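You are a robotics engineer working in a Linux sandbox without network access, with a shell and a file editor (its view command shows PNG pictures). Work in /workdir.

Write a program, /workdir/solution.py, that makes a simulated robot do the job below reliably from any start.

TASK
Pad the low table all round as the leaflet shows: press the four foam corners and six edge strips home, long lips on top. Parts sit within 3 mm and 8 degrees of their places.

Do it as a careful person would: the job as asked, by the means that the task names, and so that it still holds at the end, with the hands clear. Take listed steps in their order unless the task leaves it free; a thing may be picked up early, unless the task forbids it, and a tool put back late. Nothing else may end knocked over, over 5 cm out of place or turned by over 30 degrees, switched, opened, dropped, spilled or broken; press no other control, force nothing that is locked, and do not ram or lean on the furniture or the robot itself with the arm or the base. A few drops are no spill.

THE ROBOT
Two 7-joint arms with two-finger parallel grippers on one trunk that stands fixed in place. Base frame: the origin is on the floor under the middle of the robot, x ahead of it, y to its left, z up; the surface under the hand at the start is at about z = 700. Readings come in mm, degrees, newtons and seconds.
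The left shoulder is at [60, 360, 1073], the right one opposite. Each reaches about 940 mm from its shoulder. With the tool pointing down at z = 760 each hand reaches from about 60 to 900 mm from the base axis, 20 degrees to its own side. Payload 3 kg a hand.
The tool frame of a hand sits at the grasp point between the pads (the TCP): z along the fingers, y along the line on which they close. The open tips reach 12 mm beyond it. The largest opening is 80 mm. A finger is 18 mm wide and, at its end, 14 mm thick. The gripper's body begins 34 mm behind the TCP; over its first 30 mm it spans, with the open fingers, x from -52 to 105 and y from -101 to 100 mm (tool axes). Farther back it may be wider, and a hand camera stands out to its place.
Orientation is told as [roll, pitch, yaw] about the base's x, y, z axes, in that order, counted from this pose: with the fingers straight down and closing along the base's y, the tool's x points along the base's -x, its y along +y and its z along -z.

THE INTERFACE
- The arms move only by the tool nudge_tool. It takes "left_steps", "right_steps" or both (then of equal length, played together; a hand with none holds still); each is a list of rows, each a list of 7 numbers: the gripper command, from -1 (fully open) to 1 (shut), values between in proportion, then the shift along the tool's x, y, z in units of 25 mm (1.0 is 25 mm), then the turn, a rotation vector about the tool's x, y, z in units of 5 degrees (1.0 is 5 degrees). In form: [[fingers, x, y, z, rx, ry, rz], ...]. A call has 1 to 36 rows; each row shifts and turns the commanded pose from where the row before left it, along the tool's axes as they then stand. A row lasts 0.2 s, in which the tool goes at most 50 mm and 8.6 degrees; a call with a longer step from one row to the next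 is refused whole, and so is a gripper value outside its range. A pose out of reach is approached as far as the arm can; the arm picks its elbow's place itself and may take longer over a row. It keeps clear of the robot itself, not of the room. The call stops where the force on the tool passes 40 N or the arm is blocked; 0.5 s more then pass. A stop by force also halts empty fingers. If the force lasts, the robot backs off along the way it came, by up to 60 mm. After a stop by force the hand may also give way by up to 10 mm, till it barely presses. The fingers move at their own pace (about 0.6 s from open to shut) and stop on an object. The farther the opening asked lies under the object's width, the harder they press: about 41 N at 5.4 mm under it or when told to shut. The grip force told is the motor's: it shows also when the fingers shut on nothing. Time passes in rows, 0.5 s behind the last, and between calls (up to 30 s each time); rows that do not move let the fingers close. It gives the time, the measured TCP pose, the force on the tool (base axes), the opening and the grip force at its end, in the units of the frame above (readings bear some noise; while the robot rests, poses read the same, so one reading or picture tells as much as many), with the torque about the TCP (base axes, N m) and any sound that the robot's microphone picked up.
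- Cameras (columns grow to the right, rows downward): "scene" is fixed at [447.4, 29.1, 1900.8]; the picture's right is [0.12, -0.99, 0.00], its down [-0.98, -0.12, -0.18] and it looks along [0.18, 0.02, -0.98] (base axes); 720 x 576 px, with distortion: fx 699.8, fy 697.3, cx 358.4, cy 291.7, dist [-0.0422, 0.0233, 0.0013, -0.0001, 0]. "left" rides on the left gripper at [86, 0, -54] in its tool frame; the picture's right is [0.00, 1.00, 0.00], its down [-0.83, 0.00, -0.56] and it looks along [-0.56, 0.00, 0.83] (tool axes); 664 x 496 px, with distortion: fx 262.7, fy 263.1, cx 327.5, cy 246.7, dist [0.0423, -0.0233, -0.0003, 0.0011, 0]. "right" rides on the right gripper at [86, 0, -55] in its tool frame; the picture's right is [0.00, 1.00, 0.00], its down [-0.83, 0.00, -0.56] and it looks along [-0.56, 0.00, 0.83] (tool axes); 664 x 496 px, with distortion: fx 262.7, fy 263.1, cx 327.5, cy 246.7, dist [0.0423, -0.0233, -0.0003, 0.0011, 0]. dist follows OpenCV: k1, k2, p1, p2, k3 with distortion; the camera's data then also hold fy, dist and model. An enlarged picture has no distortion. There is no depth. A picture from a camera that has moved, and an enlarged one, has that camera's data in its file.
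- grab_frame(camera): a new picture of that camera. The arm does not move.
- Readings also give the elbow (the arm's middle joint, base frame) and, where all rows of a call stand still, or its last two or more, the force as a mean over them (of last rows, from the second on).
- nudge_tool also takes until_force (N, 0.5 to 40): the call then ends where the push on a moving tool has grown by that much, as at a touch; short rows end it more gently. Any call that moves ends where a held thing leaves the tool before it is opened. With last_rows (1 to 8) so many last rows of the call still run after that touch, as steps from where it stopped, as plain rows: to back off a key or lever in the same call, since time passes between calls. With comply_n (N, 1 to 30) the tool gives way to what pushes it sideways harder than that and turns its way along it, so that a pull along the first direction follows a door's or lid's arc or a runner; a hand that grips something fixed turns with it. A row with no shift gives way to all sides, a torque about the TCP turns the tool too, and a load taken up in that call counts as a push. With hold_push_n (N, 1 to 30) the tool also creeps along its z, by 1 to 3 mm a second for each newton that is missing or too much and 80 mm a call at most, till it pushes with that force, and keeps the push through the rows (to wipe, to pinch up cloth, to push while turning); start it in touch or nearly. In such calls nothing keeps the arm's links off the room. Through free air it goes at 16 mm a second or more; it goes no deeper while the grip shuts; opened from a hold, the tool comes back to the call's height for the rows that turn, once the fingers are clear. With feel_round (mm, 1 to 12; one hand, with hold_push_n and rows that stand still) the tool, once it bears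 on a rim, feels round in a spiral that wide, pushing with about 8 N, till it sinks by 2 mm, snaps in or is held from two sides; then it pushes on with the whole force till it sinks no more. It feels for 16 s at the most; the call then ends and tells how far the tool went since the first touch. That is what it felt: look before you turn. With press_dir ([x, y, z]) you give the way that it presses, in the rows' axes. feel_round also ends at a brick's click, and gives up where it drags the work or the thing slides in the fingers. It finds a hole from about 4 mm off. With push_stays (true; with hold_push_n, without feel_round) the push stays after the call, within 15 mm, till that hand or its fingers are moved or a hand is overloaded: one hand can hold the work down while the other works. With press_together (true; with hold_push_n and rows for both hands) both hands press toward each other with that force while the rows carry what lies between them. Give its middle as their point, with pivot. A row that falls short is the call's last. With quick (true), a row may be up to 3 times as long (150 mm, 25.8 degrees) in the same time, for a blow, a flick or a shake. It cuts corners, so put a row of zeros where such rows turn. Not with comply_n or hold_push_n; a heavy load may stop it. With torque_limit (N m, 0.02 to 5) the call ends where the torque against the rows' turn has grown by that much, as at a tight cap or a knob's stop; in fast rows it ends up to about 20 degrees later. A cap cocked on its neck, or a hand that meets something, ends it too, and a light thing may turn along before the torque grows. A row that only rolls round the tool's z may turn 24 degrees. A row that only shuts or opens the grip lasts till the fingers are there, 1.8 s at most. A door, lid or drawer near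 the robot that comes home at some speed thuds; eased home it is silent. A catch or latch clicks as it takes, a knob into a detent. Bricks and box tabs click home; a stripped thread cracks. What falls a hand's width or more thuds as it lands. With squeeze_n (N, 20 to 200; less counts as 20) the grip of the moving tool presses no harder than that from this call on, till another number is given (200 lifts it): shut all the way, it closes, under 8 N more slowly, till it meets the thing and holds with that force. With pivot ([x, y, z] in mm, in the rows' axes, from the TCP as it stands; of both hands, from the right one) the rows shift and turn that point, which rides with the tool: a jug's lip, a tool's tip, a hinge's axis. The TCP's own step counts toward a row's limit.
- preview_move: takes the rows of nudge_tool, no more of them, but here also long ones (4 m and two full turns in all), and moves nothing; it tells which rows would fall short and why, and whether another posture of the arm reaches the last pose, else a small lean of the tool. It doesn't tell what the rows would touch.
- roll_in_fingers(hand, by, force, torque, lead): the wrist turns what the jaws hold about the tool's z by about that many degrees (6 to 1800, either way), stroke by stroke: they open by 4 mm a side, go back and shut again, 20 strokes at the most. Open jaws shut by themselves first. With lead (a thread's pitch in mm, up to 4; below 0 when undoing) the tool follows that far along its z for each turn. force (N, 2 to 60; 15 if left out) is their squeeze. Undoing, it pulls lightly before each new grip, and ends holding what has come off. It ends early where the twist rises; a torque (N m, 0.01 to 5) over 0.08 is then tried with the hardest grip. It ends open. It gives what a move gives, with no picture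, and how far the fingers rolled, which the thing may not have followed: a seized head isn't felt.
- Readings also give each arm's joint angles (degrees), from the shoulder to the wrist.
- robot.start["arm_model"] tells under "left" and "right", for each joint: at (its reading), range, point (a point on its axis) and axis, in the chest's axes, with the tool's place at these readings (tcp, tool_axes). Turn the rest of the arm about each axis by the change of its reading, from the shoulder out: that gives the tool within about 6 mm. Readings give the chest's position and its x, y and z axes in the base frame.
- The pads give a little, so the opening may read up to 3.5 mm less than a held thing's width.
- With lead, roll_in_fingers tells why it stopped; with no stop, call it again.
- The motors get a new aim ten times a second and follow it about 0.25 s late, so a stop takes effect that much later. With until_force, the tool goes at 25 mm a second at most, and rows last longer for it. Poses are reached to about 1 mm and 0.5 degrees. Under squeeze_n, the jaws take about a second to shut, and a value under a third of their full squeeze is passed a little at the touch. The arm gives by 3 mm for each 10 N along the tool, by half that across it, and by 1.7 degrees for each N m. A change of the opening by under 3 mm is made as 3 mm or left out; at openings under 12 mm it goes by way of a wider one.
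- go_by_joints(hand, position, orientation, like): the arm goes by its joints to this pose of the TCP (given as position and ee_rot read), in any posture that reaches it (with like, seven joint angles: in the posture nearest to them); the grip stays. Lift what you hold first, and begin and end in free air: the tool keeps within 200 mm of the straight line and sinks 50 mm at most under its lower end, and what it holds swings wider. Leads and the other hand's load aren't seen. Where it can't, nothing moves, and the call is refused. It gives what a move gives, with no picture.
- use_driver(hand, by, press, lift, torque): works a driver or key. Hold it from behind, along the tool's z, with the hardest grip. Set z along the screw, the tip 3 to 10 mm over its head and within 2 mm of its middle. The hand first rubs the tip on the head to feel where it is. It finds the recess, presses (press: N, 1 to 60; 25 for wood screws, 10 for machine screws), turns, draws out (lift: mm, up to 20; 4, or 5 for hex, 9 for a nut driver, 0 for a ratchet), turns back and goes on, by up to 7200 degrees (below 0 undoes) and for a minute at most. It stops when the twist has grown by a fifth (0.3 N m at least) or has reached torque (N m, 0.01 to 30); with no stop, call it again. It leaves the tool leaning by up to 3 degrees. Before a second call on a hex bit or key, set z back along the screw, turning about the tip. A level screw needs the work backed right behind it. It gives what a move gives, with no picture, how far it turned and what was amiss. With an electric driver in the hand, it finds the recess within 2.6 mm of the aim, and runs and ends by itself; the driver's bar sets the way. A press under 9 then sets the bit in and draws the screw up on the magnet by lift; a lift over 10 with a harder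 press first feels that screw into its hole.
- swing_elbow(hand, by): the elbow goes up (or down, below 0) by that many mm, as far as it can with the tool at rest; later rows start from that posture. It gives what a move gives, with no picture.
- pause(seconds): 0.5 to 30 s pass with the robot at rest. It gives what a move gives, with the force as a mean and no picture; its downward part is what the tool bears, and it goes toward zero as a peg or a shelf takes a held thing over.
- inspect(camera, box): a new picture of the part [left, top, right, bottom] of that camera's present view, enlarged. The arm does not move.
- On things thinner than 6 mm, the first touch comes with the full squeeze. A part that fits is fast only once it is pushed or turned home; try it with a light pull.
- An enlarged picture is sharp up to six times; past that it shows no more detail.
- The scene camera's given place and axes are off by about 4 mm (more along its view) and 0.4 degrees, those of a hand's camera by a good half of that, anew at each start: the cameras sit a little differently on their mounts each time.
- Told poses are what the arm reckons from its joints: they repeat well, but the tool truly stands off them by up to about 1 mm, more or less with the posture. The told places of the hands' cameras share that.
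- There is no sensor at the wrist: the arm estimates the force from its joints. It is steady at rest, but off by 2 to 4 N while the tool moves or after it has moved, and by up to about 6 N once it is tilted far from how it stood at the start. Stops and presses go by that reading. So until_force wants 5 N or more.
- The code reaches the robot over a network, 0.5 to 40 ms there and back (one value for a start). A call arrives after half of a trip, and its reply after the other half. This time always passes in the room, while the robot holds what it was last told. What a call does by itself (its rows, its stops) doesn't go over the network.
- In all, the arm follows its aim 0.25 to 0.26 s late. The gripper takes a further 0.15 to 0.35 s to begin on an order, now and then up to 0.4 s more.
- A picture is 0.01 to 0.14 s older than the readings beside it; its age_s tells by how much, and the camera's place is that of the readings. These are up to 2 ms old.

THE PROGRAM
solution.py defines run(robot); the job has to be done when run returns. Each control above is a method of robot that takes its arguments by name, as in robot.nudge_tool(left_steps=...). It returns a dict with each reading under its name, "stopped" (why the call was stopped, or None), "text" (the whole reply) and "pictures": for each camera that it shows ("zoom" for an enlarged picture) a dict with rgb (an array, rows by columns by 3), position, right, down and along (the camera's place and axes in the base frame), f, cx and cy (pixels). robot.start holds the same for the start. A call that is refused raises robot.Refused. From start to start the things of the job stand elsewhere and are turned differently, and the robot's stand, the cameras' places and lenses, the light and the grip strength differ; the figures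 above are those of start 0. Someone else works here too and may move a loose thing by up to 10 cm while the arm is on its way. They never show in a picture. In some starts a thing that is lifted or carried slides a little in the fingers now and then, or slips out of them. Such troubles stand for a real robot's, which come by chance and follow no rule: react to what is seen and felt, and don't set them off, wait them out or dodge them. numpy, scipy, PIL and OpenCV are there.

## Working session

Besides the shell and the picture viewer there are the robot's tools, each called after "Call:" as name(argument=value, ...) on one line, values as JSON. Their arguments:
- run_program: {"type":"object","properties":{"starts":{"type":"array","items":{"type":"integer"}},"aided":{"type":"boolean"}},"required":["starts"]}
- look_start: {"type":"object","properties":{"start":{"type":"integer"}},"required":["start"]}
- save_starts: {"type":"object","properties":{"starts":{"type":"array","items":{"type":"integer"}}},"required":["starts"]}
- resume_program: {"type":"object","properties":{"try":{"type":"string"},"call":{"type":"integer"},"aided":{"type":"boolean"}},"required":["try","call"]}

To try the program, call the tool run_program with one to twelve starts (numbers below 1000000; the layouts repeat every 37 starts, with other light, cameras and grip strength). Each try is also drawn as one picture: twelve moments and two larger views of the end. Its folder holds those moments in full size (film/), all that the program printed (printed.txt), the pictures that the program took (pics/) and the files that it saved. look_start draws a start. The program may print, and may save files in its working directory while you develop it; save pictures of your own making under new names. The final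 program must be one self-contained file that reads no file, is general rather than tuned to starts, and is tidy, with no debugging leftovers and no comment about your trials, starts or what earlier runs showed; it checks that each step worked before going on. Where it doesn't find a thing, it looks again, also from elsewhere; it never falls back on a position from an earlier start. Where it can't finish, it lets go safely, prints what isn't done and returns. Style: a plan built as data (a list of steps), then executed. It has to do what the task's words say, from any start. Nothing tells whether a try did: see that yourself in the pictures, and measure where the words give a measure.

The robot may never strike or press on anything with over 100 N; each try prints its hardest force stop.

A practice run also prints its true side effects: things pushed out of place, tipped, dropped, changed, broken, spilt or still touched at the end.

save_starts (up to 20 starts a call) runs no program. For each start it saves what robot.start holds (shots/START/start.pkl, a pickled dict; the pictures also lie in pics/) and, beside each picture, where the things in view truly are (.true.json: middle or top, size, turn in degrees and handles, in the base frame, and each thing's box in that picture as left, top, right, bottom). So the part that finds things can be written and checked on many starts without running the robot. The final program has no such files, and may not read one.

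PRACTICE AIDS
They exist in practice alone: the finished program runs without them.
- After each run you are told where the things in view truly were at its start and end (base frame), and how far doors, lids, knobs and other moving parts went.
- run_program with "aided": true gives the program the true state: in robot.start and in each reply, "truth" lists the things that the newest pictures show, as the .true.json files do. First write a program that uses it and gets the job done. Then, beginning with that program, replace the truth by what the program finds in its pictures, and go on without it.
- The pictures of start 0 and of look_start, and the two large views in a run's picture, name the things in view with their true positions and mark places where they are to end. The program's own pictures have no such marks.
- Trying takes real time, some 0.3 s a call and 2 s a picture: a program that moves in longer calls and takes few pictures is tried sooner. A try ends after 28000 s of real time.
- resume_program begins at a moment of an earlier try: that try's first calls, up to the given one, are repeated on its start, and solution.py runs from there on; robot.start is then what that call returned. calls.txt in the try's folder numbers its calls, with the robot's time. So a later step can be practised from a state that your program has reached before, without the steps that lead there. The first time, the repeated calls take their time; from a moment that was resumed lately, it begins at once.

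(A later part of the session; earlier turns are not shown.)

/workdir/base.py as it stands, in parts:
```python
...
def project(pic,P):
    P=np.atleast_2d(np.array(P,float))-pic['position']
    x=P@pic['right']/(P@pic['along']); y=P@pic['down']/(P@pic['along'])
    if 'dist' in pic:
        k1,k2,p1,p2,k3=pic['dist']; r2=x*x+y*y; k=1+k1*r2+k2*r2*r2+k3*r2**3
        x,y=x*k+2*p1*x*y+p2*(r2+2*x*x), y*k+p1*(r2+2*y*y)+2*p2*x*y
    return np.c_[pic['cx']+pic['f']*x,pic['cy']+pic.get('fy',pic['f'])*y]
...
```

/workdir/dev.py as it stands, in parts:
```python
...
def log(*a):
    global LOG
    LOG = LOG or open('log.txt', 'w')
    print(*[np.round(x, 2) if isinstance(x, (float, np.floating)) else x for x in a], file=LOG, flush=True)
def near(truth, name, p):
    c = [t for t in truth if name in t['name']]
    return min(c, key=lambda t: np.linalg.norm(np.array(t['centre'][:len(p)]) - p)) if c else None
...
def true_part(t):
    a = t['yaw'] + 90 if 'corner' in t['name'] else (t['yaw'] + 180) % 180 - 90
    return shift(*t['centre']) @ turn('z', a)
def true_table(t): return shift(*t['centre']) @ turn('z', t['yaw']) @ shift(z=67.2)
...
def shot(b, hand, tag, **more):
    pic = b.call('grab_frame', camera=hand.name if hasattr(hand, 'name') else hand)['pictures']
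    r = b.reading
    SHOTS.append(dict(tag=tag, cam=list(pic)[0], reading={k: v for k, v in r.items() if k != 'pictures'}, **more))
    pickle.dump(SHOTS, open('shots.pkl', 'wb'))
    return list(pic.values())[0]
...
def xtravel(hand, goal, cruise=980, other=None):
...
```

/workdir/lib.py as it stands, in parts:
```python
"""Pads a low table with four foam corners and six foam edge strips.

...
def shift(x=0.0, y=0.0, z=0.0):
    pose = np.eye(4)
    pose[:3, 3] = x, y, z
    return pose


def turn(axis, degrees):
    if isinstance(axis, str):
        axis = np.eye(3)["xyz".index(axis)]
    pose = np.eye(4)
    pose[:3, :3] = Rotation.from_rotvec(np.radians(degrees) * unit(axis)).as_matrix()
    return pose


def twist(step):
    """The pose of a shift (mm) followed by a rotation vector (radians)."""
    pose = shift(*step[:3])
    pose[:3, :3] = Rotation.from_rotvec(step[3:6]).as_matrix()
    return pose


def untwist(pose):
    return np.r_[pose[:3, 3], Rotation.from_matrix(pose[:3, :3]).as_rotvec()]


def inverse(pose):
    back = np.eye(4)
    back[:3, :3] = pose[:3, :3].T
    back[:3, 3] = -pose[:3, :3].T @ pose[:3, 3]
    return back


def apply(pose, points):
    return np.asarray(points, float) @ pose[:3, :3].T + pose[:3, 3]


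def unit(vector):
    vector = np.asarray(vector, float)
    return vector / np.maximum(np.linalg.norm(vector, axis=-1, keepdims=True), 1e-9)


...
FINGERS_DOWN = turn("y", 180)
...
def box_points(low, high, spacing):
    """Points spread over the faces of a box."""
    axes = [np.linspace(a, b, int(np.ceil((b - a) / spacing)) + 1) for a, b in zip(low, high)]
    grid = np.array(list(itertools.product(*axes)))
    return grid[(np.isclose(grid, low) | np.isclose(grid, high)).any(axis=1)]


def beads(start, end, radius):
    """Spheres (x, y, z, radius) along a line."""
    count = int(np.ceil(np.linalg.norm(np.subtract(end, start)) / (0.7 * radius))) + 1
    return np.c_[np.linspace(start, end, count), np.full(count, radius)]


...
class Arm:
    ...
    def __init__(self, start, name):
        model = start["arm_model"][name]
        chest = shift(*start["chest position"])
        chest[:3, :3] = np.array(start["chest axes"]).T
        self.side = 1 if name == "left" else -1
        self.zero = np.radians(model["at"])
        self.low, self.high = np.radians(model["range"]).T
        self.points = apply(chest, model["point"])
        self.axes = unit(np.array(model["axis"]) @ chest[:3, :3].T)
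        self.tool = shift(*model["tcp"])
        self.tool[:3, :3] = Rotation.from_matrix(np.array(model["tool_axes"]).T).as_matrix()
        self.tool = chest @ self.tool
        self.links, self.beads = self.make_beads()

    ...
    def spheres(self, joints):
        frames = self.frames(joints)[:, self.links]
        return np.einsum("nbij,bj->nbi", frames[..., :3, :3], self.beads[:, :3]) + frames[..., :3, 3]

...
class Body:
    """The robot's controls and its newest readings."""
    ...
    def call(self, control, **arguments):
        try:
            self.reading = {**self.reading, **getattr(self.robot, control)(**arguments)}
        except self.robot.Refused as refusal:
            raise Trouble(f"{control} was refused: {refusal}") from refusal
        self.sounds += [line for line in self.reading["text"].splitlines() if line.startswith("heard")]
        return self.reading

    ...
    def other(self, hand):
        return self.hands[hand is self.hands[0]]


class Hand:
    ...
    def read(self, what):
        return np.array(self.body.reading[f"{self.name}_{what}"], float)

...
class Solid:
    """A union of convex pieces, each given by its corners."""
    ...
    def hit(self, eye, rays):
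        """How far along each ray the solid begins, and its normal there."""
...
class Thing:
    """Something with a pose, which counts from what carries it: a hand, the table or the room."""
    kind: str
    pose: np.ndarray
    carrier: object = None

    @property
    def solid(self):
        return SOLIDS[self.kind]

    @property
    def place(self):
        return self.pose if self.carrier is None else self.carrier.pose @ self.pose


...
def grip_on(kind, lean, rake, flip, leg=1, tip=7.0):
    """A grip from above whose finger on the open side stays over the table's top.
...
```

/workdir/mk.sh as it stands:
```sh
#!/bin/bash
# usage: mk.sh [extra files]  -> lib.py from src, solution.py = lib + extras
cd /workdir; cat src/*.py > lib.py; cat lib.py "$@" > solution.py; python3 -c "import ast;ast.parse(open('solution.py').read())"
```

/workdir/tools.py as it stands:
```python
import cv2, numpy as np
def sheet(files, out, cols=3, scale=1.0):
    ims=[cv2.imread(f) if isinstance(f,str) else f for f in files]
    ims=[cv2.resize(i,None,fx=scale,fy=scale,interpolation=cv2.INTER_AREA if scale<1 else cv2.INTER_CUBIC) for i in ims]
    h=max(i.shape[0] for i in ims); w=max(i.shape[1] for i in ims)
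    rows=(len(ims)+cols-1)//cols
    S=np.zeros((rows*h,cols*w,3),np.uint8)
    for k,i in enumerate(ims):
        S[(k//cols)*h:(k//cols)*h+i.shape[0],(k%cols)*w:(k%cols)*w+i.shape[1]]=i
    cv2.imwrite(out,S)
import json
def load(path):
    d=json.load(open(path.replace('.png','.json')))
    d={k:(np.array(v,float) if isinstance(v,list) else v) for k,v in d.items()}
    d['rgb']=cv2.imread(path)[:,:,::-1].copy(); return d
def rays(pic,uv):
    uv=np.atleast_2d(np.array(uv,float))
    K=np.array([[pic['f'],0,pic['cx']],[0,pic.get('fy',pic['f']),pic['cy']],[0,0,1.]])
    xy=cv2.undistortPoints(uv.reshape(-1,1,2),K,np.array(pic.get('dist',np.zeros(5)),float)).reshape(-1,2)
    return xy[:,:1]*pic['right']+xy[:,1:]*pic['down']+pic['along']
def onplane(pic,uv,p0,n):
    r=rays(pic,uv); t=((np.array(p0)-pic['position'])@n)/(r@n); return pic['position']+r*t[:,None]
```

```bash
cd /workdir; cat > t4.py <<'EOF'
import json,pickle,numpy as np
from lib import *
from base import project
exec(open('dev.py').read().split('SHOTS')[0])
np.set_printoptions(precision=2)
def chroma(rgb): 
    l=np.log(np.asarray(rgb,float)+4); return np.stack([l[...,0]-l[...,1],l[...,1]-l[...,2],l.mean(-1)],-1)
rows=[]
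for s in range(37):
    st=pickle.load(open(f'shots/{s}/start.pkl','rb'))
    for cam in ('left','right','scene'):
        pic=st['pictures'][cam]; T=json.load(open(f'shots/{s}/pics/000_{cam}.true.json'))['things']
        im=cv2.blur(pic['rgb'],(3,3)); h,w=im.shape[:2]
        def samp(P):
            uv=project(pic,P).round().astype(int); ok=(uv[:,0]>2)&(uv[:,0]<w-2)&(uv[:,1]>2)&(uv[:,1]<(h-2 if cam=='scene' else 320))&((P-pic['position'])@pic['along']>0)
            return chroma(im[uv[ok,1],uv[ok,0]])
        Y=[samp(apply(true_table(t),np.random.uniform(-1,1,(300,3))*[170,100,0])) for t in T if 'table' in t['name']]
        P=[samp(apply(true_part(t),np.random.uniform(-1,1,(60,3))*[5,55,0]+[0,0,8])) for t in T if 'edge strip' in t['name']]
        if not Y or not P: continue
        Y=np.vstack(Y); P=np.vstack(P); Y=Y[Y[:,1]>0.5]; P=P[P[:,0]-P[:,1]>0.15]
        if len(Y)<10 or len(P)<10: continue
        rows.append(np.r_[s,('left','right','scene').index(cam),np.median(Y,0),np.median(P,0)])
R=np.array(rows); print(len(R))
for c in range(3):
    r=R[R[:,1]==c]; print(c,len(r),'mean',r[:,2:].mean(0),'sd',r[:,2:].std(0),'min',r[:,2:].min(0),'max',r[:,2:].max(0))
d=R[:,5:7]-R[:,2:4]; print('pink-yellow',d.mean(0),d.std(0))
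k=np.argsort(R[:,5]-R[:,6]); print(R[k[:5]],R[k[-3:]],R[np.argsort(R[:,3])[[0,1,-2,-1]]],sep='\n')
EOF
python3 t4.py
```

```text
110
0 36 mean [0.17 0.62 4.63 0.28 0.01 5.01] sd [0.03 0.04 0.12 0.04 0.04 0.14] min [ 0.1   0.55  4.3   0.2  -0.07  4.6 ] max [0.24 0.69 4.87 0.38 0.08 5.33]
1 37 mean [0.16 0.56 4.7  0.3  0.04 4.75] sd [0.03 0.03 0.1  0.04 0.05 0.16] min [ 0.07  0.52  4.38  0.21 -0.08  4.31] max [0.23 0.63 4.91 0.39 0.13 5.11]
2 37 mean [0.19 0.62 4.61 0.31 0.03 4.87] sd [0.05 0.05 0.12 0.06 0.04 0.19] min [ 0.09  0.55  4.23  0.19 -0.05  4.33] max [0.44 0.8  4.82 0.55 0.15 5.21]
pink-yellow [ 0.12 -0.57] [0.02 0.05]
[[12.    1.    0.14  0.61  4.75  0.27  0.07  4.99]
 [ 1.    1.    0.13  0.55  4.91  0.26  0.05  4.96]
 [30.    1.    0.07  0.52  4.83  0.21 -0.01  4.91]
 [ 3.    2.    0.16  0.63  4.76  0.27  0.05  4.99]
 [ 3.    0.    0.15  0.66  4.76  0.27  0.06  5.06]]
[[22.    0.    0.18  0.57  4.66  0.29 -0.04  4.99]
 [ 8.    2.    0.19  0.61  4.54  0.33 -0.01  4.79]
 [33.    2.    0.44  0.8   4.39  0.55  0.15  4.73]]
[[22.    1.    0.17  0.52  4.65  0.3   0.    4.73]
 [ 7.    1.    0.11  0.52  4.71  0.21 -0.08  4.97]
 [13.    0.    0.2   0.69  4.67  0.32  0.08  4.97]
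 [33.    2.    0.44  0.8   4.39  0.55  0.15  4.73]]
```

```bash
cd /workdir; cat > t5.py <<'EOF'
from tools import *
import glob
f=sorted(glob.glob('runs/014_start36/pics/*.png'))[3:]; g=sorted(glob.glob('runs/017_start110/pics/*.png'))[3:]
files=[f[4],f[27],g[4],'shots/33/pics/000_left.png']
out=[]
for k in range(3):
  for fn in files:
    im=cv2.imread(fn); l=np.log(cv2.GaussianBlur(im.astype('f4'),(0,0),0.8)+4); a=l[...,2]-l[...,1]; b=l[...,1]-l[...,0]
    out.append([im,cv2.applyColorMap(np.clip((a-b+0.1)/0.6*255,0,255).astype('u1'),cv2.COLORMAP_JET),cv2.applyColorMap(np.clip(b/1.2*255,0,255).astype('u1'),cv2.COLORMAP_JET)][k])
sheet(out,'pics/a.png',4,0.6)
EOF
python3 t5.py
```

```text
(no output)
```

View /workdir/pics/a.png

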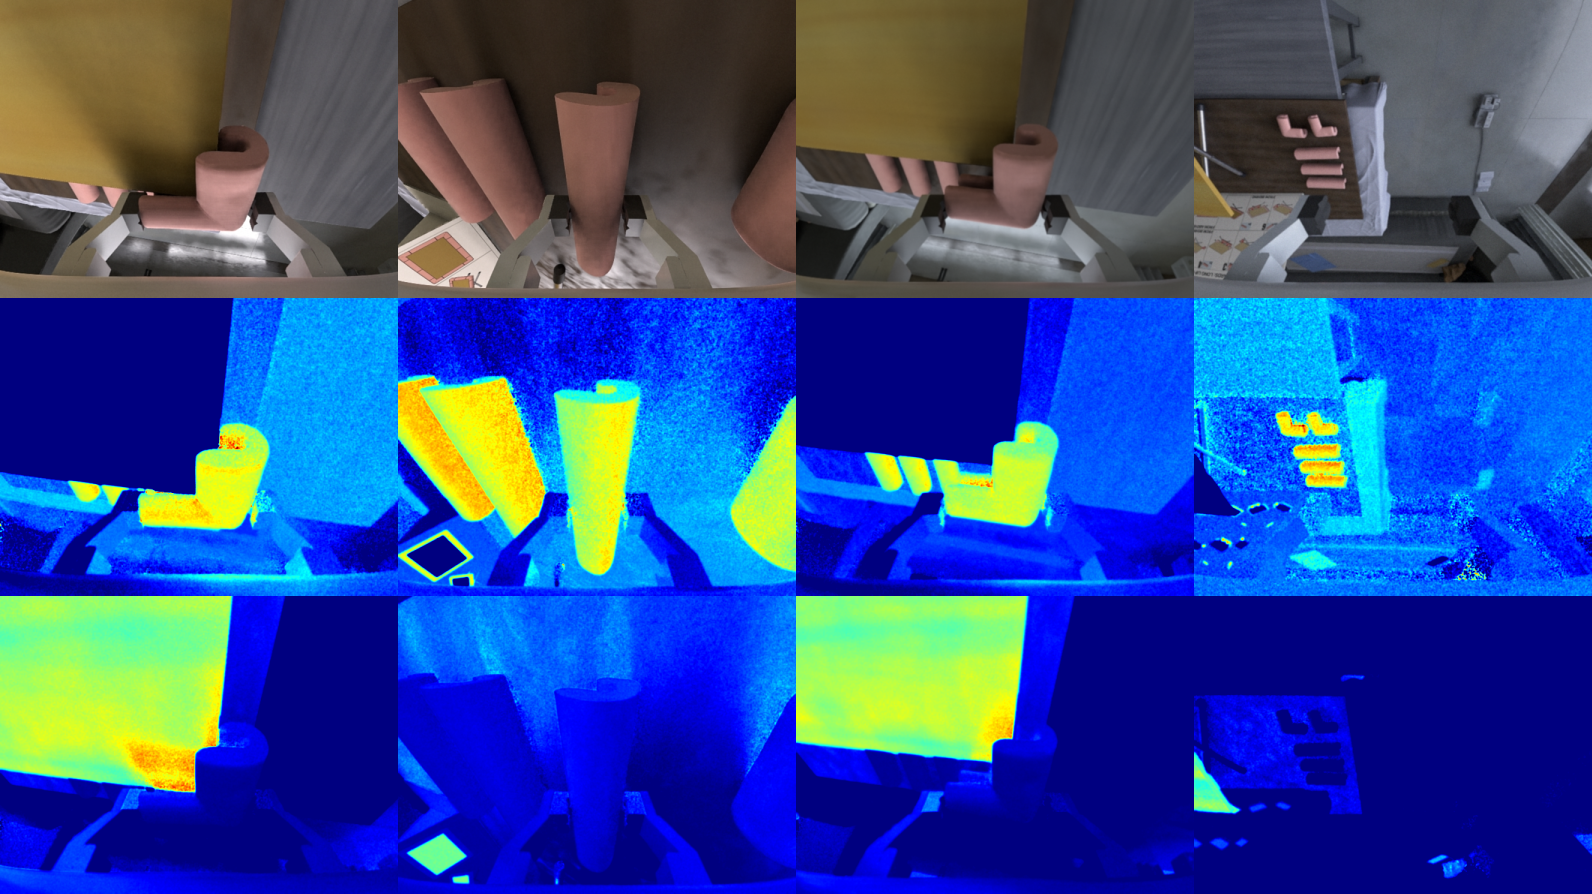

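```bash
cd /workdir; cat > src/e_sight.py <<'EOF'


# ---------------------------------------------------------------- seeing

PINK = np.array([0.29, 0.03])  # the foam's log red/green and log green/blue
FINGER = Solid(box_points((-10, -1, -8), (10, 15, 13), 99),
               np.vstack([box_points((-10, 0, -8), (10, 16, -7), 99), box_points((-12, 6, -36), (12, 30, -26), 99)]))
PALM = Solid(box_points((-16, -104, -70), (16, 104, -33), 999))


@dataclass(eq=False)
class Camera:
    """What has been learned about a camera: how its mount is off, and its colour cast."""
    pose: np.ndarray = field(default_factory=shift)
    cast: np.ndarray = field(default_factory=lambda: np.zeros(2))


def ramp(values, width):
    return np.clip(0.5 + values / width, 0, 1)


class View:
    """A picture without distortion, and where the robot was when it was taken."""

    def __init__(self, picture, camera, hands, owner):
        self.camera, self.owner = camera, owner
        self.focal = np.array([picture["f"], picture.get("fy", picture["f"])])
        self.centre = np.array([picture["cx"], picture["cy"]])
        matrix = np.r_[np.c_[np.diag(self.focal), self.centre], [[0, 0, 1]]]
        self.rgb = cv2.undistort(np.float32(picture["rgb"]), matrix, np.array(picture.get("dist", [0.0] * 5)))
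        self.size = np.array(self.rgb.shape[1::-1])
        self.told = shift(*picture["position"])
        self.told[:3, :3] = Rotation.from_matrix(np.c_[picture["right"], picture["down"], picture["along"]]).as_matrix()
        self.tools = {hand: hand.pose for hand in hands}
        self.openings = {hand: hand.opening for hand in hands}
        self.beads = np.vstack([np.c_[hand.arm.spheres(hand.joints)[0], hand.arm.beads[:, 3]]
                                for hand in hands if hand is not owner])
        self.classify()

    def chroma(self):
        logs = np.log(cv2.GaussianBlur(self.rgb, (0, 0), 0.7) + 4)
        return logs[..., :2] - logs[..., 1:]

    def classify(self):
        red, green = np.moveaxis(self.chroma() - np.float32(self.camera.cast), 2, 0)
        self.colours = {"pink": ramp(np.minimum(red - green - 0.16, red - 0.14), 0.06),
                        "yellow": ramp(np.minimum(green - 0.4, green - red - 0.17), 0.08)}

    @property
    def pose(self):
        return self.told @ self.camera.pose

    def frame_of(self, thing):
        """Where the thing was, in the camera's frame."""
        if thing.carrier in self.tools:
            squash = np.diag([1, min(1, (self.openings[thing.carrier] + 2) / thing.width), 1, 1])
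            return inverse(self.pose) @ self.tools[thing.carrier] @ squash @ thing.pose
        return inverse(self.pose) @ thing.place

    def pixels(self, points):
        """Where points of the camera's frame show."""
        return self.centre + self.focal * points[..., :2] / np.maximum(points[..., 2:], 1)

    def rays(self, pixels):
        return np.c_[(pixels - self.centre) / self.focal, np.ones(len(pixels))]

    def inside(self, pixels, margin=5):
        return ((pixels > margin) & (pixels < self.size - 1 - margin)).all(axis=-1)

    def read(self, image, pixels):
        grid = np.float32(pixels).reshape(len(pixels), -1, 2)
        values = [cv2.remap(image, grid[k:k + 30000], None, cv2.INTER_LINEAR) for k in range(0, len(grid), 30000)]
        return np.concatenate(values).reshape(pixels.shape[:-1] + image.shape[2:])

    def robot_depth(self, rays):
        """How far along each ray the robot itself gets in the way."""
        centres = apply(inverse(self.pose), self.beads[:, :3])
        along = unit(rays) @ centres.T
        covered = ((centres ** 2).sum(axis=1) - along ** 2 < (self.beads[:, 3] + 8) ** 2) & (along > 0)
        depth = np.where(covered, along - self.beads[:, 3], np.inf).min(axis=1) / np.linalg.norm(rays, axis=1)
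        if self.owner:
            tool, half = inverse(self.pose) @ self.tools[self.owner], self.openings[self.owner] / 2
            for solid, frame in ((PALM, tool), (FINGER, tool @ shift(y=half)),
                                 (FINGER, tool @ turn("z", 180) @ shift(y=half))):
                depth = np.minimum(depth, cast(solid, frame, rays)[0])
        return depth

    def render(self, pixels, things):
        """For each pixel: the depth, the number of the thing that shows (-1 for none) and its normal."""
        rays = self.rays(pixels)
        hits = [cast(thing.solid, self.frame_of(thing), rays) for thing in things]
        depths, normals = map(np.array, zip(*hits))
        first, each = depths.argmin(axis=0), np.arange(len(rays))
        return depths[first, each], np.where(np.isfinite(depths[first, each]), first, -1), normals[first, each]

    def outline(self, thing, things):
        """Points of the thing where its colour should end in this picture, and the way across that edge."""
        frame = self.frame_of(thing)
        edges, outward = thing.solid.outline(np.linalg.inv(frame)[:3, 3])
        marks = np.cumsum(np.linalg.norm(edges[:, 1] - edges[:, 0], axis=1))
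        along = np.arange(0.5, marks[-1], 5.0 if thing.kind == "table" else 2.0)
        edge = np.searchsorted(marks, along)
        way = unit(edges[edge, 1] - edges[edge, 0])
        points = edges[edge, 1] - way * (marks[edge] - along)[:, None]
        seen = apply(frame, points)
        pixels = self.pixels(seen)
        across = unit(self.pixels(apply(frame, points + 0.1 * way)) - pixels) @ [[0, 1], [-1, 0]]
        across *= np.sign(((self.pixels(apply(frame, points + 0.1 * outward[edge])) - pixels) * across).sum(axis=1))[:, None]
        keep = np.flatnonzero((seen[:, 2] > 15) & self.inside(pixels, 8))
        keep = keep[np.unique((pixels[keep] // 4) @ (1, 999), return_index=True)[1]]
        if len(keep):
            probes = np.vstack([pixels[keep] + offset * across[keep] for offset in (-3, -0.7, 1, 3.5)])
            depth, shown, _ = self.render(probes, things)
            shown = shown.reshape(4, -1)
            alike = np.array([other.colour == thing.colour for other in things] + [False])
            front = depth.reshape(4, -1)[2:] > seen[keep, 2] - 15
            free = self.robot_depth(self.rays(probes)).reshape(4, -1) > seen[keep, 2] + 25
            keep = keep[(shown[:2] == things.index(thing)).all(axis=0) & ~alike[shown[2:]].any(axis=0)
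                        & front.all(axis=0) & free.all(axis=0)]
        return points[keep], across[keep]

    def find_edges(self, pixels, across, colour, reach):
        """How far across each pixel the colour really ends, and whether it was found to end."""
        steps = np.arange(-reach - 3, reach + 4)
        line = self.read(self.colours[colour], pixels[:, None] + steps[:, None] * across[:, None])
        sums = line[:, :-2] + line[:, 1:-1] + line[:, 2:]
        fall = (sums[:, :-4] - sums[:, 4:]) / 3
        best = (fall * np.exp(-0.5 * (steps[3:-3] / (1.5 * reach)) ** 2)).argmax(axis=1)
        offset = steps[3:-3][best].astype(float)
        found = (fall[np.arange(len(best)), best] > 0.5) & self.inside(pixels + offset[:, None] * across)
        for span in (3.0, 2.0):
            fine = offset[:, None] + np.linspace(-span, span, 13)
            line = self.read(self.rgb, pixels[:, None] + fine[..., None] * across[:, None])
            change = (np.diff(line, axis=1) ** 2).sum(axis=2) + 1e-6
            offset = (change * (fine[:, 1:] + fine[:, :-1]) / 2).sum(axis=1) / change.sum(axis=1)
        return offset, found


def cast(solid, frame, rays):
    back = np.linalg.inv(frame)
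    depth, normals = solid.hit(back[:3, 3], rays @ back[:3, :3].T)
    return depth, normals @ frame[:3, :3].T


def match_edges(view, thing, things, reach):
    """Points of the thing's outline, and for each the line in the picture on which it should lie."""
    points, across = view.outline(thing, things)
    if not len(points):
        return points, across, np.zeros(0), 0
    pixels = view.pixels(apply(view.frame_of(thing), points))
    offset, found = view.find_edges(pixels, across, thing.colour, reach)
    return points[found], across[found], ((pixels * across).sum(axis=1) + offset)[found], len(points)


def fit(doubts, views, things, reaches=(12, 6, 3, 2)):
    """Moves things and camera mounts until the outlines lie on the pictures' edges.

    doubts gives, for each that may move, how far it may be off along and about its own axes.
    Returns the share of the outlines that then fit, and how many points that are.
    """
    free = list(doubts)
    first = [item.pose for item in free]
    weights = np.concatenate([1 / np.r_[doubt[:3], np.radians(doubt[3:])] for doubt in doubts.values()])
    moving = [thing for thing in things if thing.colour and (thing in doubts or thing.carrier in doubts)]
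    for reach in reaches:
        matches = [(view, thing, *match_edges(view, thing, things, reach)) for view in views for thing in moving]
        for _ in range(3):
            rows = [np.diag(weights)]
            errors = [weights * np.concatenate([untwist(inverse(a) @ item.pose) for a, item in zip(first, free)])]
            good = 0
            for view, thing, points, across, lines, _ in matches:
                seen = apply(view.frame_of(thing), points)
                error = (view.pixels(seen) * across).sum(axis=1) - lines
                slope = across * view.focal / seen[:, 2:]
                slope = np.c_[slope, -(slope * seen[:, :2]).sum(axis=1) / seen[:, 2]]
                row = np.zeros((len(points), len(weights)))
                for k, item in enumerate(free):
                    if item in (thing, thing.carrier, view.camera):
                        frame, sign = (shift(), -1) if item is view.camera else (view.frame_of(item), 1)
                        local = sign * slope @ frame[:3, :3]
                        row[:, 6 * k:6 * k + 6] = np.c_[local, np.cross(apply(inverse(frame), seen), local)]
                trust = 0.5 / np.sqrt(1 + (3 * error / reach) ** 2)
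                rows.append(row * trust[:, None])
                errors.append(error * trust)
                good += int((np.abs(error) < 1.2).sum())
            step = np.linalg.lstsq(np.vstack(rows), -np.concatenate(errors), rcond=None)[0]
            for k, item in enumerate(free):
                item.pose = item.pose @ twist(step[6 * k:6 * k + 6])
    return good / max(sum(match[-1] for match in matches), 1), good
EOF
python3 - <<'EOF'
s=open('src/d_things.py').read()
s=s.replace('''    carrier: object = None

''','''    carrier: object = None
    width: float = 1.0  # between the fingers, before they squash it

    @property
    def colour(self):
        return {"table": "yellow", "legs": None}.get(self.kind, "pink")

''')
open('src/d_things.py','w').write(s)
EOF
cat > off.py <<'EOF'
"""offline helpers"""
import glob, pickle
from lib import *
from tools import sheet, load
exec(open('dev.py').read())
class FakeRobot:
    def __init__(s, start): s.start = start
def views_of(run, start=36):
    S = pickle.load(open(f'{run}/shots.pkl', 'rb'))
    files = [f for f in sorted(glob.glob(f'{run}/pics/*.png')) if 'zoom' not in f][3:]
    b = Body(FakeRobot(pickle.load(open(f'shots/{start}/start.pkl', 'rb'))))
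    cams = {n: Camera() for n in ('left', 'right', 'scene')}
    for s, f in zip(S, files):
        b.reading = s['reading']; owner = {h.name: h for h in b.hands}.get(s['cam'])
        s['view'] = View(load(f), cams[s['cam']], b.hands, owner); s['hand'] = owner
    return S, b, cams
def overlay(view, things, scale=2, robot=False, box=None):
    im = cv2.resize(np.clip(view.rgb[:, :, ::-1] * 1.3, 0, 255).astype('u1'), None, fx=scale, fy=scale, interpolation=cv2.INTER_CUBIC)
    if robot:
        g = np.mgrid[0:view.size[1], 0:view.size[0]][::-1].reshape(2, -1).T
        m = np.isfinite(view.robot_depth(view.rays(g))).reshape(view.size[::-1]).astype('u1')
        cv2.drawContours(im, [c * scale for c in cv2.findContours(m, cv2.RETR_LIST, cv2.CHAIN_APPROX_NONE)[0]], -1, (255, 255, 0), 1)
    for t in things:
        if not t.colour: continue
        pts, across = view.outline(t, things)
        if not len(pts): continue
        px = view.pixels(apply(view.frame_of(t), pts)); off, found = view.find_edges(px, across, t.colour, 3)
        for p, o, f in zip(px, off, found):
            cv2.circle(im, tuple(((p + .5) * scale * 16 - 8).astype(int)), 20, (0, 255, 0) if f and abs(o) < 1.2 else (0, 160, 255) if f else (0, 0, 255), -1, cv2.LINE_AA, 4)
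    if box: im = im[box[1] * scale:box[3] * scale, box[0] * scale:box[2] * scale]
    return im
def show6(p): 
    t = untwist(p); return np.r_[t[:3], np.degrees(t[3:])]
EOF
cat > t6.py <<'EOF'
from off import *
import time
np.set_printoptions(precision=2)
S,b,cams=views_of('runs/017_start73')
print([(i,s['tag'],s['cam']) for i,s in enumerate(S)])
tb=Thing('table',shift(710,80,855.2)@turn('z',-90)); T0=tb.pose
hand=S[0]['hand']
part=Thing('corner',S[0]['part']); P0=part.pose
others=[Thing(('corner' if 'corner' in t['name'] else 'strip'),true_part(t)) for t in pickle.load(open('shots/36/start.pkl','rb')).get('truth',json.load(open('shots/36/pics/000_scene.true.json'))['things']) if 'foam' in t['name'] and np.linalg.norm(np.array(t['centre'])-P0[:3,3])>5]
t=time.time()
print(fit({part:[5,5,5,3,3,5]},[S[0]['view'],S[1]['view']],[tb,part]+others),show6(inverse(P0)@part.pose),time.time()-t)
ims=[overlay(S[1]['view'],[tb,part]+others,1,True)]
g=grip_on('corner',9,0,1)
held=Thing('corner',inverse(S[2]['view'].tools[hand])@P0,hand,g.width); H0=held.pose
for i in (2,3,4,5):
    held.pose=H0; tb.pose=T0
    print(i,S[i]['view'].openings[hand],fit({held:[5,5,5,8,8,8]},[S[i]['view']],[tb,held]+others),show6(inverse(H0)@held.pose))
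    ims.append(overlay(S[i]['view'],[tb,held]+others,1,True))
t=time.time()
print(fit({tb:[5,5,5,3,3,3]},[S[i]['view'] for i in (3,4,5)],[tb,held]+others),show6(inverse(T0)@tb.pose),time.time()-t)
ims.append(overlay(S[5]['view'],[tb,held]+others,1,True))
sheet(ims,'pics/a.png',3,0.85)
EOF
./mk.sh dev.py body.py; sed -i '1a import json' off.py; python3 t6.py
```

```text
[(0, 'high', 'left'), (1, 'pre', 'left'), (2, 'gripped', 'left'), (3, 'over', 'left'), (4, 'over', 'left'), (5, 'level', 'left'), (6, 'released', 'left'), (7, 'pressed', 'left'), (8, 'high', 'right'), (9, 'pre', 'right'), (10, 'gripped', 'right'), (11, 'over', 'right'), (12, 'over', 'right'), (13, 'level', 'right'), (14, 'released', 'right'), (15, 'pressed', 'right'), (16, 'high', 'left'), (17, 'pre', 'left'), (18, 'gripped', 'left'), (19, 'over', 'left'), (20, 'over', 'left'), (21, 'level', 'left'), (22, 'released', 'left'), (23, 'pressed', 'left')]
(0.7979274611398963, 154) [-1.94 -1.39  0.66  0.9  -0.37 -0.37] 0.048574209213256836
2 61.8 (0.7757009345794392, 83) [-2.3  -0.53 -0.06  1.39  0.75  0.28]
3 61.8 (0.8, 80) [-2.3   1.75  0.06  0.89  0.65  0.63]
4 61.8 (0.8350515463917526, 81) [-2.4   1.97 -0.88  1.19  0.04  0.2 ]
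5 66.6 (0.9, 90) [-1.99  0.66 -0.16  0.42 -0.33  0.45]
(0.8181818181818182, 126) [-4.43 -5.8   3.12  2.27 -0.15 -0.94] 0.03140997886657715
```

View /workdir/pics/a.png

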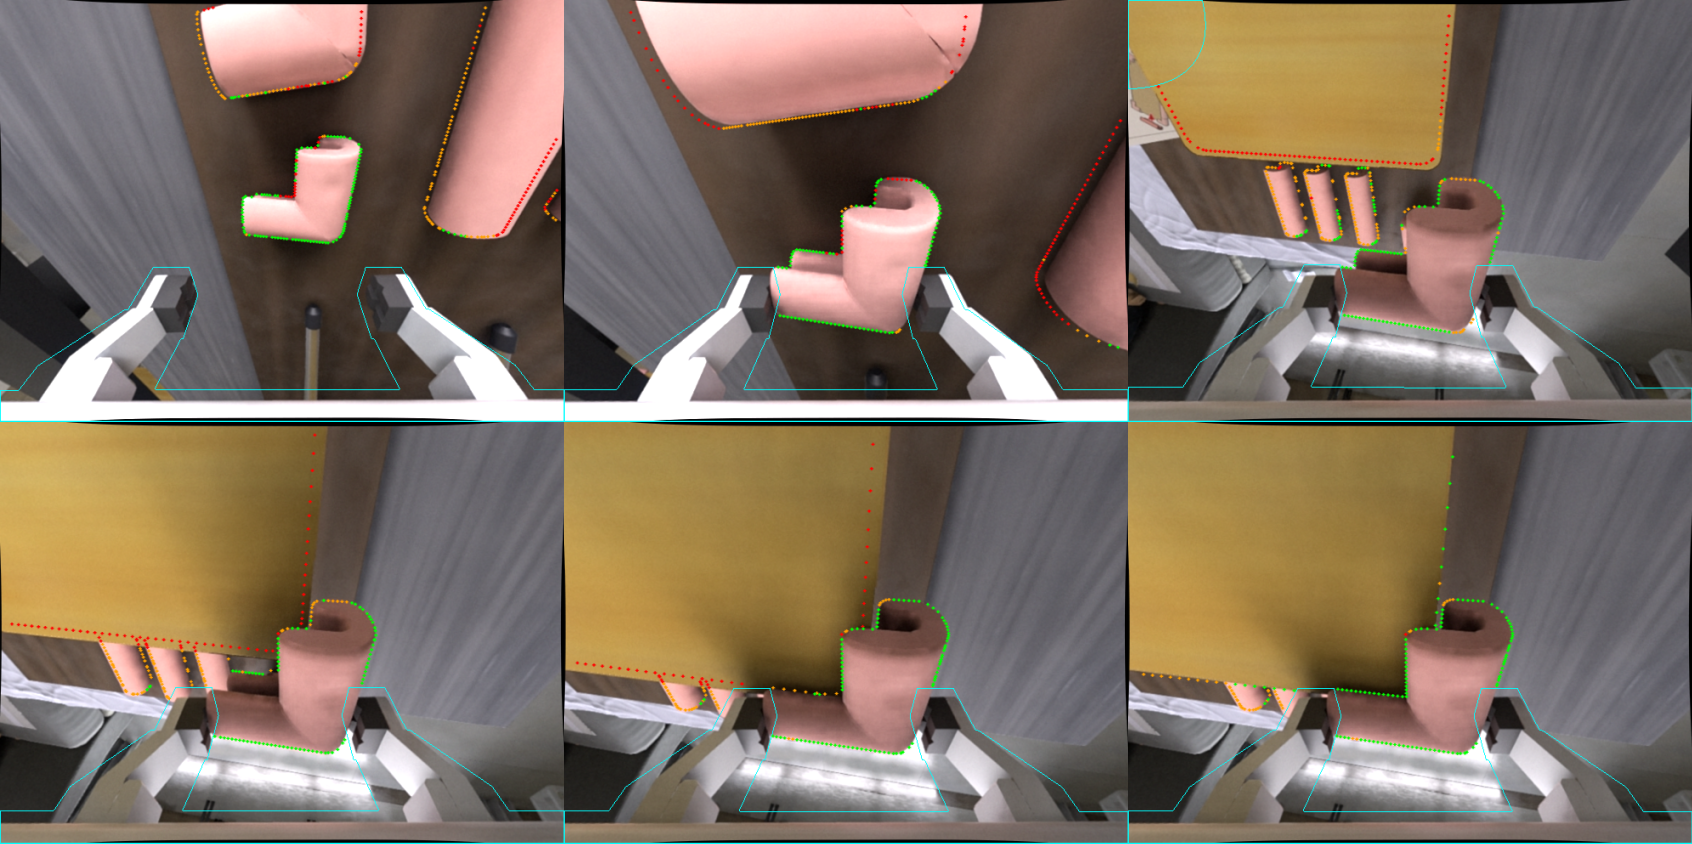

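```bash
cd /workdir; python3 - <<'EOF'
s=open('src/e_sight.py').read()
s=s.replace('''        self.rgb = cv2.undistort(np.float32(picture["rgb"]), matrix, np.array(picture.get("dist", [0.0] * 5)))
        self.size = np.array(self.rgb.shape[1::-1])
''','''        self.size = np.array(picture["rgb"].shape[1::-1])
        maps = cv2.initUndistortRectifyMap(matrix, np.array(picture["dist"]), None, matrix, self.size, cv2.CV_32FC1)
        self.rgb = cv2.remap(np.float32(picture["rgb"]), *maps, cv2.INTER_LINEAR, borderMode=cv2.BORDER_REPLICATE)
''')
s=s.replace("def inside(self, pixels, margin=5)","def inside(self, pixels, margin=10)").replace("self.inside(pixels, 8)","self.inside(pixels, 12)")
open('src/e_sight.py','w').write(s)
EOF
cat >> dev.py <<'EOF'
def looking(eye, yaw, pitch):
    return shift(*eye) @ turn('z', yaw) @ turn('y', pitch) @ FINGERS_DOWN @ shift(-86, 0, 54)
EOF
cat > body.py <<'EOF'
def run(robot):
    b = Body(robot); L, Rt = b.hands
    tb = near(robot.start['truth'], 'table', [600, 0]); T = true_table(tb)
    for h in b.hands:
        xtravel(h, looking((560, 330 * h.arm.side, 1200), 0, 14), cruise=1100)
    for h in b.hands: shot(b, h, 'A')
    for h in b.hands:
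        xtravel(h, looking((740, 480 * h.arm.side, 1080), -80 * h.arm.side, 14), cruise=1000)
    for h in b.hands: shot(b, h, 'B')
    for h in b.hands:
        back = h.pose
        for k, (yaw, pitch, d) in enumerate([(-45, 28, 110), (-10, 20, 230)]):
            P = turn('z', yaw * h.arm.side) @ turn('y', pitch) @ FINGERS_DOWN
            ray = P[:3, :3] @ unit([-86, 0, 54])
            xtravel(h, shift(*(T[:3, 3] - d * ray)) @ P, cruise=1000); shot(b, h, 'F%d' % k)
            if k == 0: b.call('inspect', camera=h.name, box=[160, 280, 300, 385])
        xtravel(h, back, cruise=1000)
EOF
./mk.sh dev.py body.py
```

```text
(no output)
```

Call:
run_program(starts=[0,2,12,28,30,33], aided=true)

```text
start 0: the program ran to its end; ended at 29 s after 20 calls; force stops 0; side effects: none; picture: runs/018_start0/film.png
truly, at the start (base frame, mm): low table middle [609.0, 77.0, 780.0], turned -1.0 degrees; foam corner piece middle [618.0, 355.0, 732.0], turned 41.0 degrees; foam corner piece middle [617.0, -206.0, 732.0], turned 44.0 degrees; foam corner piece middle [617.0, -304.0, 732.0], turned 47.0 degrees; foam corner piece middle [616.0, 449.0, 732.0], turned 50.0 degrees; foam edge strip middle [711.0, 415.0, 732.0], turned -88.0 degrees; foam edge strip middle [711.0, -255.0, 732.0], turned -93.0 degrees; foam edge strip middle [783.0, 415.0, 732.0], turned -91.0 degrees; foam edge strip middle [783.0, -255.0, 732.0], turned -88.0 degrees; foam edge strip middle [855.0, 415.0, 732.0], turned -93.0 degrees; foam edge strip middle [855.0, -255.0, 732.0], turned -91.0 degrees
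truly, at the end (base frame, mm): low table middle [609.0, 77.0, 780.0], turned -1.0 degrees; foam corner piece middle [618.0, 355.0, 732.0], turned 41.0 degrees; foam corner piece middle [617.0, -206.0, 732.0], turned 44.0 degrees; foam corner piece middle [617.0, -304.0, 732.0], turned 47.0 degrees; foam corner piece middle [616.0, 449.0, 732.0], turned 50.0 degrees; foam edge strip middle [711.0, 415.0, 732.0], turned -88.0 degrees; foam edge strip middle [711.0, -255.0, 732.0], turned -93.0 degrees; foam edge strip middle [783.0, 415.0, 732.0], turned -91.0 degrees; foam edge strip middle [783.0, -255.0, 732.0], turned -88.0 degrees; foam edge strip middle [855.0, 415.0, 732.0], turned -93.0 degrees; foam edge strip middle [855.0, -255.0, 732.0], turned -91.0 degrees; spray bottle middle [840.0, -645.0, 835.0], turned 80.0 degrees; sponge middle [572.0, -435.0, 716.0]; spare corner guard middle [609.0, -539.0, 719.0], turned -134.0 degrees; guard tray middle [655.0, -595.0, 717.0], turned -90.0 degrees; spare corner guard middle [702.0, -653.0, 719.0], turned 44.0 degrees
truly, parts that move: spray bottle trigger turns from 0 (shut) to 20 (open) degrees: -0 at the start, -0 to -0 on the way, -0 at the end

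start 2: the program ran to its end; ended at 29 s after 20 calls; force stops 0; side effects: none; picture: runs/018_start2/film.png
truly, at the start (base frame, mm): low table middle [678.0, 41.0, 788.0], turned 91.0 degrees; foam corner piece middle [568.0, 305.0, 732.0], turned 41.0 degrees; foam corner piece middle [567.0, -256.0, 732.0], turned 44.0 degrees; foam corner piece middle [567.0, -354.0, 732.0], turned 47.0 degrees; foam corner piece middle [566.0, 399.0, 732.0], turned 50.0 degrees; foam edge strip middle [661.0, 365.0, 732.0], turned -88.0 degrees; foam edge strip middle [661.0, -305.0, 732.0], turned -93.0 degrees; foam edge strip middle [733.0, 365.0, 732.0], turned -91.0 degrees; foam edge strip middle [733.0, -305.0, 732.0], turned -88.0 degrees; foam edge strip middle [805.0, 365.0, 732.0], turned -93.0 degrees; foam edge strip middle [805.0, -305.0, 732.0], turned -91.0 degrees
truly, at the end (base frame, mm): low table middle [678.0, 41.0, 788.0], turned 91.0 degrees; foam corner piece middle [568.0, 305.0, 732.0], turned 41.0 degrees; foam corner piece middle [567.0, -256.0, 732.0], turned 44.0 degrees; foam corner piece middle [567.0, -354.0, 732.0], turned 47.0 degrees; foam corner piece middle [566.0, 399.0, 732.0], turned 50.0 degrees; foam edge strip middle [661.0, 365.0, 732.0], turned -88.0 degrees; foam edge strip middle [661.0, -305.0, 732.0], turned -93.0 degrees; foam edge strip middle [733.0, 365.0, 732.0], turned -91.0 degrees; foam edge strip middle [733.0, -305.0, 732.0], turned -88.0 degrees; foam edge strip middle [805.0, 365.0, 732.0], turned -93.0 degrees; foam edge strip middle [805.0, -305.0, 732.0], turned -91.0 degrees; spray bottle trigger middle [784.0, -731.0, 925.0], turned to -0.0 degrees (shut 0.0, open 20.0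); spray bottle middle [790.0, -695.0, 835.0], turned 80.0 degrees; sponge middle [522.0, -485.0, 716.0]; spare corner guard middle [559.0, -589.0, 719.0], turned -134.0 degrees; guard tray middle [605.0, -645.0, 717.0], turned -90.0 degrees
truly, parts that move: spray bottle trigger turns from 0 (shut) to 20 (open) degrees: -0 at the start, -0 to -0 on the way, -0 at the end

start 12: the program ran to its end; ended at 29 s after 20 calls; force stops 0; side effects: none; picture: runs/018_start12/film.png
truly, at the start (base frame, mm): low table middle [605.0, 126.0, 787.0], turned -9.0 degrees; foam corner piece middle [568.0, 405.0, 732.0], turned 41.0 degrees; foam corner piece middle [567.0, -156.0, 732.0], turned 44.0 degrees; foam corner piece middle [567.0, -254.0, 732.0], turned 47.0 degrees; foam corner piece middle [566.0, 499.0, 732.0], turned 50.0 degrees; foam edge strip middle [661.0, 465.0, 732.0], turned -88.0 degrees; foam edge strip middle [661.0, -205.0, 732.0], turned -93.0 degrees; foam edge strip middle [733.0, 465.0, 732.0], turned -91.0 degrees; foam edge strip middle [733.0, -205.0, 732.0], turned -88.0 degrees; foam edge strip middle [805.0, 465.0, 732.0], turned -93.0 degrees; foam edge strip middle [805.0, -205.0, 732.0], turned -91.0 degrees
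truly, at the end (base frame, mm): low table middle [605.0, 126.0, 787.0], turned -9.0 degrees; foam corner piece middle [568.0, 405.0, 732.0], turned 41.0 degrees; foam corner piece middle [567.0, -156.0, 732.0], turned 44.0 degrees; foam corner piece middle [567.0, -254.0, 732.0], turned 47.0 degrees; foam corner piece middle [566.0, 499.0, 732.0], turned 50.0 degrees; foam edge strip middle [661.0, 465.0, 732.0], turned -88.0 degrees; foam edge strip middle [661.0, -205.0, 732.0], turned -93.0 degrees; foam edge strip middle [733.0, 465.0, 732.0], turned -91.0 degrees; foam edge strip middle [733.0, -205.0, 732.0], turned -88.0 degrees; foam edge strip middle [805.0, 465.0, 732.0], turned -93.0 degrees; foam edge strip middle [805.0, -205.0, 732.0], turned -91.0 degrees; spray bottle middle [790.0, -595.0, 835.0], turned 80.0 degrees; spare corner guard middle [559.0, -489.0, 719.0], turned -134.0 degrees; guard tray middle [605.0, -545.0, 717.0], turned -90.0 degrees; spare corner guard middle [652.0, -603.0, 719.0], turned 44.0 degrees; sponge middle [522.0, -385.0, 716.0]
truly, parts that move: spray bottle trigger turns from 0 (shut) to 20 (open) degrees: -0 at the start, -0 to -0 on the way, -0 at the end

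start 28: the program ran to its end; ended at 29 s after 20 calls; force stops 0; side effects: none; picture: runs/018_start28/film.png
truly, at the start (base frame, mm): low table middle [570.0, 72.0, 781.0], turned 85.0 degrees; foam corner piece middle [618.0, 355.0, 732.0], turned 41.0 degrees; foam corner piece middle [617.0, -206.0, 732.0], turned 44.0 degrees; foam corner piece middle [617.0, -304.0, 732.0], turned 47.0 degrees; foam corner piece middle [616.0, 449.0, 732.0], turned 50.0 degrees; foam edge strip middle [711.0, 415.0, 732.0], turned -88.0 degrees; foam edge strip middle [711.0, -255.0, 732.0], turned -93.0 degrees; foam edge strip middle [783.0, 415.0, 732.0], turned -91.0 degrees; foam edge strip middle [783.0, -255.0, 732.0], turned -88.0 degrees; foam edge strip middle [855.0, 415.0, 732.0], turned -93.0 degrees; foam edge strip middle [855.0, -255.0, 732.0], turned -91.0 degrees; sponge middle [572.0, -435.0, 716.0]
truly, at the end (base frame, mm): low table middle [570.0, 72.0, 781.0], turned 85.0 degrees; foam corner piece middle [618.0, 355.0, 732.0], turned 41.0 degrees; foam corner piece middle [617.0, -206.0, 732.0], turned 44.0 degrees; foam corner piece middle [617.0, -304.0, 732.0], turned 47.0 degrees; foam corner piece middle [616.0, 449.0, 732.0], turned 50.0 degrees; foam edge strip middle [711.0, 415.0, 732.0], turned -88.0 degrees; foam edge strip middle [711.0, -255.0, 732.0], turned -93.0 degrees; foam edge strip middle [783.0, 415.0, 732.0], turned -91.0 degrees; foam edge strip middle [783.0, -255.0, 732.0], turned -88.0 degrees; foam edge strip middle [855.0, 415.0, 732.0], turned -93.0 degrees; foam edge strip middle [855.0, -255.0, 732.0], turned -91.0 degrees; spray bottle trigger middle [833.0, -681.0, 925.0], turned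 to -0.0 degrees (shut 0.0, open 20.0); spray bottle middle [840.0, -645.0, 835.0], turned 80.0 degrees; sponge middle [572.0, -435.0, 716.0]; spare corner guard middle [609.0, -539.0, 719.0], turned -134.0 degrees; guard tray middle [655.0, -595.0, 717.0], turned -90.0 degrees
truly, parts that move: spray bottle trigger turns from 0 (shut) to 20 (open) degrees: -0 at the start, -0 to -0 on the way, -0 at the end

start 30: the program crashed; ended at 18 s after 14 calls; force stops 0; side effects: none; picture: runs/018_start30/film.png
truly, at the start (base frame, mm): low table middle [669.0, 262.0, 788.0], turned -179.0 degrees; foam corner piece middle [618.0, 455.0, 732.0], turned 41.0 degrees; foam corner piece middle [617.0, -106.0, 732.0], turned 44.0 degrees; foam corner piece middle [617.0, -204.0, 732.0], turned 47.0 degrees; foam corner piece middle [616.0, 549.0, 732.0], turned 50.0 degrees; foam edge strip middle [711.0, 515.0, 732.0], turned -88.0 degrees; foam edge strip middle [711.0, -155.0, 732.0], turned -93.0 degrees; foam edge strip middle [783.0, 515.0, 732.0], turned -91.0 degrees; foam edge strip middle [783.0, -155.0, 732.0], turned -88.0 degrees; foam edge strip middle [855.0, 515.0, 732.0], turned -93.0 degrees; foam edge strip middle [855.0, -155.0, 732.0], turned -91.0 degrees
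truly, at the end (base frame, mm): low table middle [669.0, 262.0, 788.0], turned -179.0 degrees; foam corner piece middle [618.0, 455.0, 732.0], turned 41.0 degrees; foam corner piece middle [617.0, -106.0, 732.0], turned 44.0 degrees; foam corner piece middle [617.0, -204.0, 732.0], turned 47.0 degrees; foam corner piece middle [616.0, 549.0, 732.0], turned 50.0 degrees; foam edge strip middle [711.0, 515.0, 732.0], turned -88.0 degrees; foam edge strip middle [711.0, -155.0, 732.0], turned -93.0 degrees; foam edge strip middle [783.0, 515.0, 732.0], turned -91.0 degrees; foam edge strip middle [783.0, -155.0, 732.0], turned -88.0 degrees; foam edge strip middle [855.0, 515.0, 732.0], turned -93.0 degrees; foam edge strip middle [855.0, -155.0, 732.0], turned -91.0 degrees; spray bottle trigger middle [834.0, -581.0, 925.0], turned to -0.0 degrees (shut 0.0, open 20.0); spray bottle middle [840.0, -545.0, 835.0], turned 80.0 degrees; spare corner guard middle [609.0, -439.0, 719.0], turned -134.0 degrees; spare corner guard middle [702.0, -553.0, 719.0], turned 44.0 degrees; guard tray middle [655.0, -495.0, 717.0], turned -90.0 degrees
truly, parts that move: spray bottle trigger turns from 0 (shut) to 20 (open) degrees: -0 at the start, -0 to -0 on the way, -0 at the end
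Traceback (most recent call last):
  File "solution.py", line 812, in run
    xtravel(h, shift(*(T[:3, 3] - d * ray)) @ P, cruise=1000); shot(b, h, 'F%d' % k)
    ~~~~~~~^^^^^^^^^^^^^^^^^^^^^^^^^^^^^^^^^^^^^^^^^^^^^^^^^^
  File "solution.py", line 760, in xtravel
    raise Trouble('no route')
<run_path>.Trouble: no route

start 33: the program ran to its end; ended at 30 s after 20 calls; force stops 0; side effects: none; picture: runs/018_start33/film.png
truly, at the start (base frame, mm): low table middle [629.0, -70.0, 788.0], turned 174.0 degrees; foam corner piece middle [568.0, 255.0, 732.0], turned 41.0 degrees; foam corner piece middle [567.0, -306.0, 732.0], turned 44.0 degrees; foam corner piece middle [567.0, -404.0, 732.0], turned 47.0 degrees; foam corner piece middle [566.0, 349.0, 732.0], turned 50.0 degrees; foam edge strip middle [661.0, 315.0, 732.0], turned -88.0 degrees; foam edge strip middle [661.0, -355.0, 732.0], turned -93.0 degrees; foam edge strip middle [733.0, 315.0, 732.0], turned -91.0 degrees; foam edge strip middle [733.0, -355.0, 732.0], turned -88.0 degrees; foam edge strip middle [805.0, 315.0, 732.0], turned -93.0 degrees; foam edge strip middle [805.0, -355.0, 732.0], turned -91.0 degrees; sponge middle [522.0, -535.0, 716.0]
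truly, at the end (base frame, mm): low table middle [629.0, -70.0, 788.0], turned 174.0 degrees; foam corner piece middle [568.0, 255.0, 732.0], turned 41.0 degrees; foam corner piece middle [567.0, -306.0, 732.0], turned 44.0 degrees; foam corner piece middle [567.0, -404.0, 732.0], turned 47.0 degrees; foam corner piece middle [566.0, 349.0, 732.0], turned 50.0 degrees; foam edge strip middle [661.0, 315.0, 732.0], turned -88.0 degrees; foam edge strip middle [661.0, -355.0, 732.0], turned -93.0 degrees; foam edge strip middle [733.0, 315.0, 732.0], turned -91.0 degrees; foam edge strip middle [733.0, -355.0, 732.0], turned -88.0 degrees; foam edge strip middle [805.0, 315.0, 732.0], turned -93.0 degrees; foam edge strip middle [805.0, -355.0, 732.0], turned -91.0 degrees; sponge middle [522.0, -535.0, 716.0]; spray bottle middle [790.0, -745.0, 835.0], turned 80.0 degrees; spare corner guard middle [559.0, -639.0, 719.0], turned -134.0 degrees; guard tray middle [605.0, -695.0, 717.0], turned -90.0 degrees
truly, parts that move: spray bottle trigger turns from 0 (shut) to 20 (open) degrees: -0 at the start, -0 to -0 on the way, -0 at the end
```

```bash
cd /workdir; python3 -c "
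from tools import *
import glob
f=sorted(glob.glob('runs/018_start0/pics/*.png'))[3:]; g=sorted(glob.glob('runs/018_start33/pics/*.png'))[3:]
sheet(f[:7]+g[1:2]+g[3:4]+g[7:10],'pics/a.png',4,0.6)"
```

```text
(no output)
```

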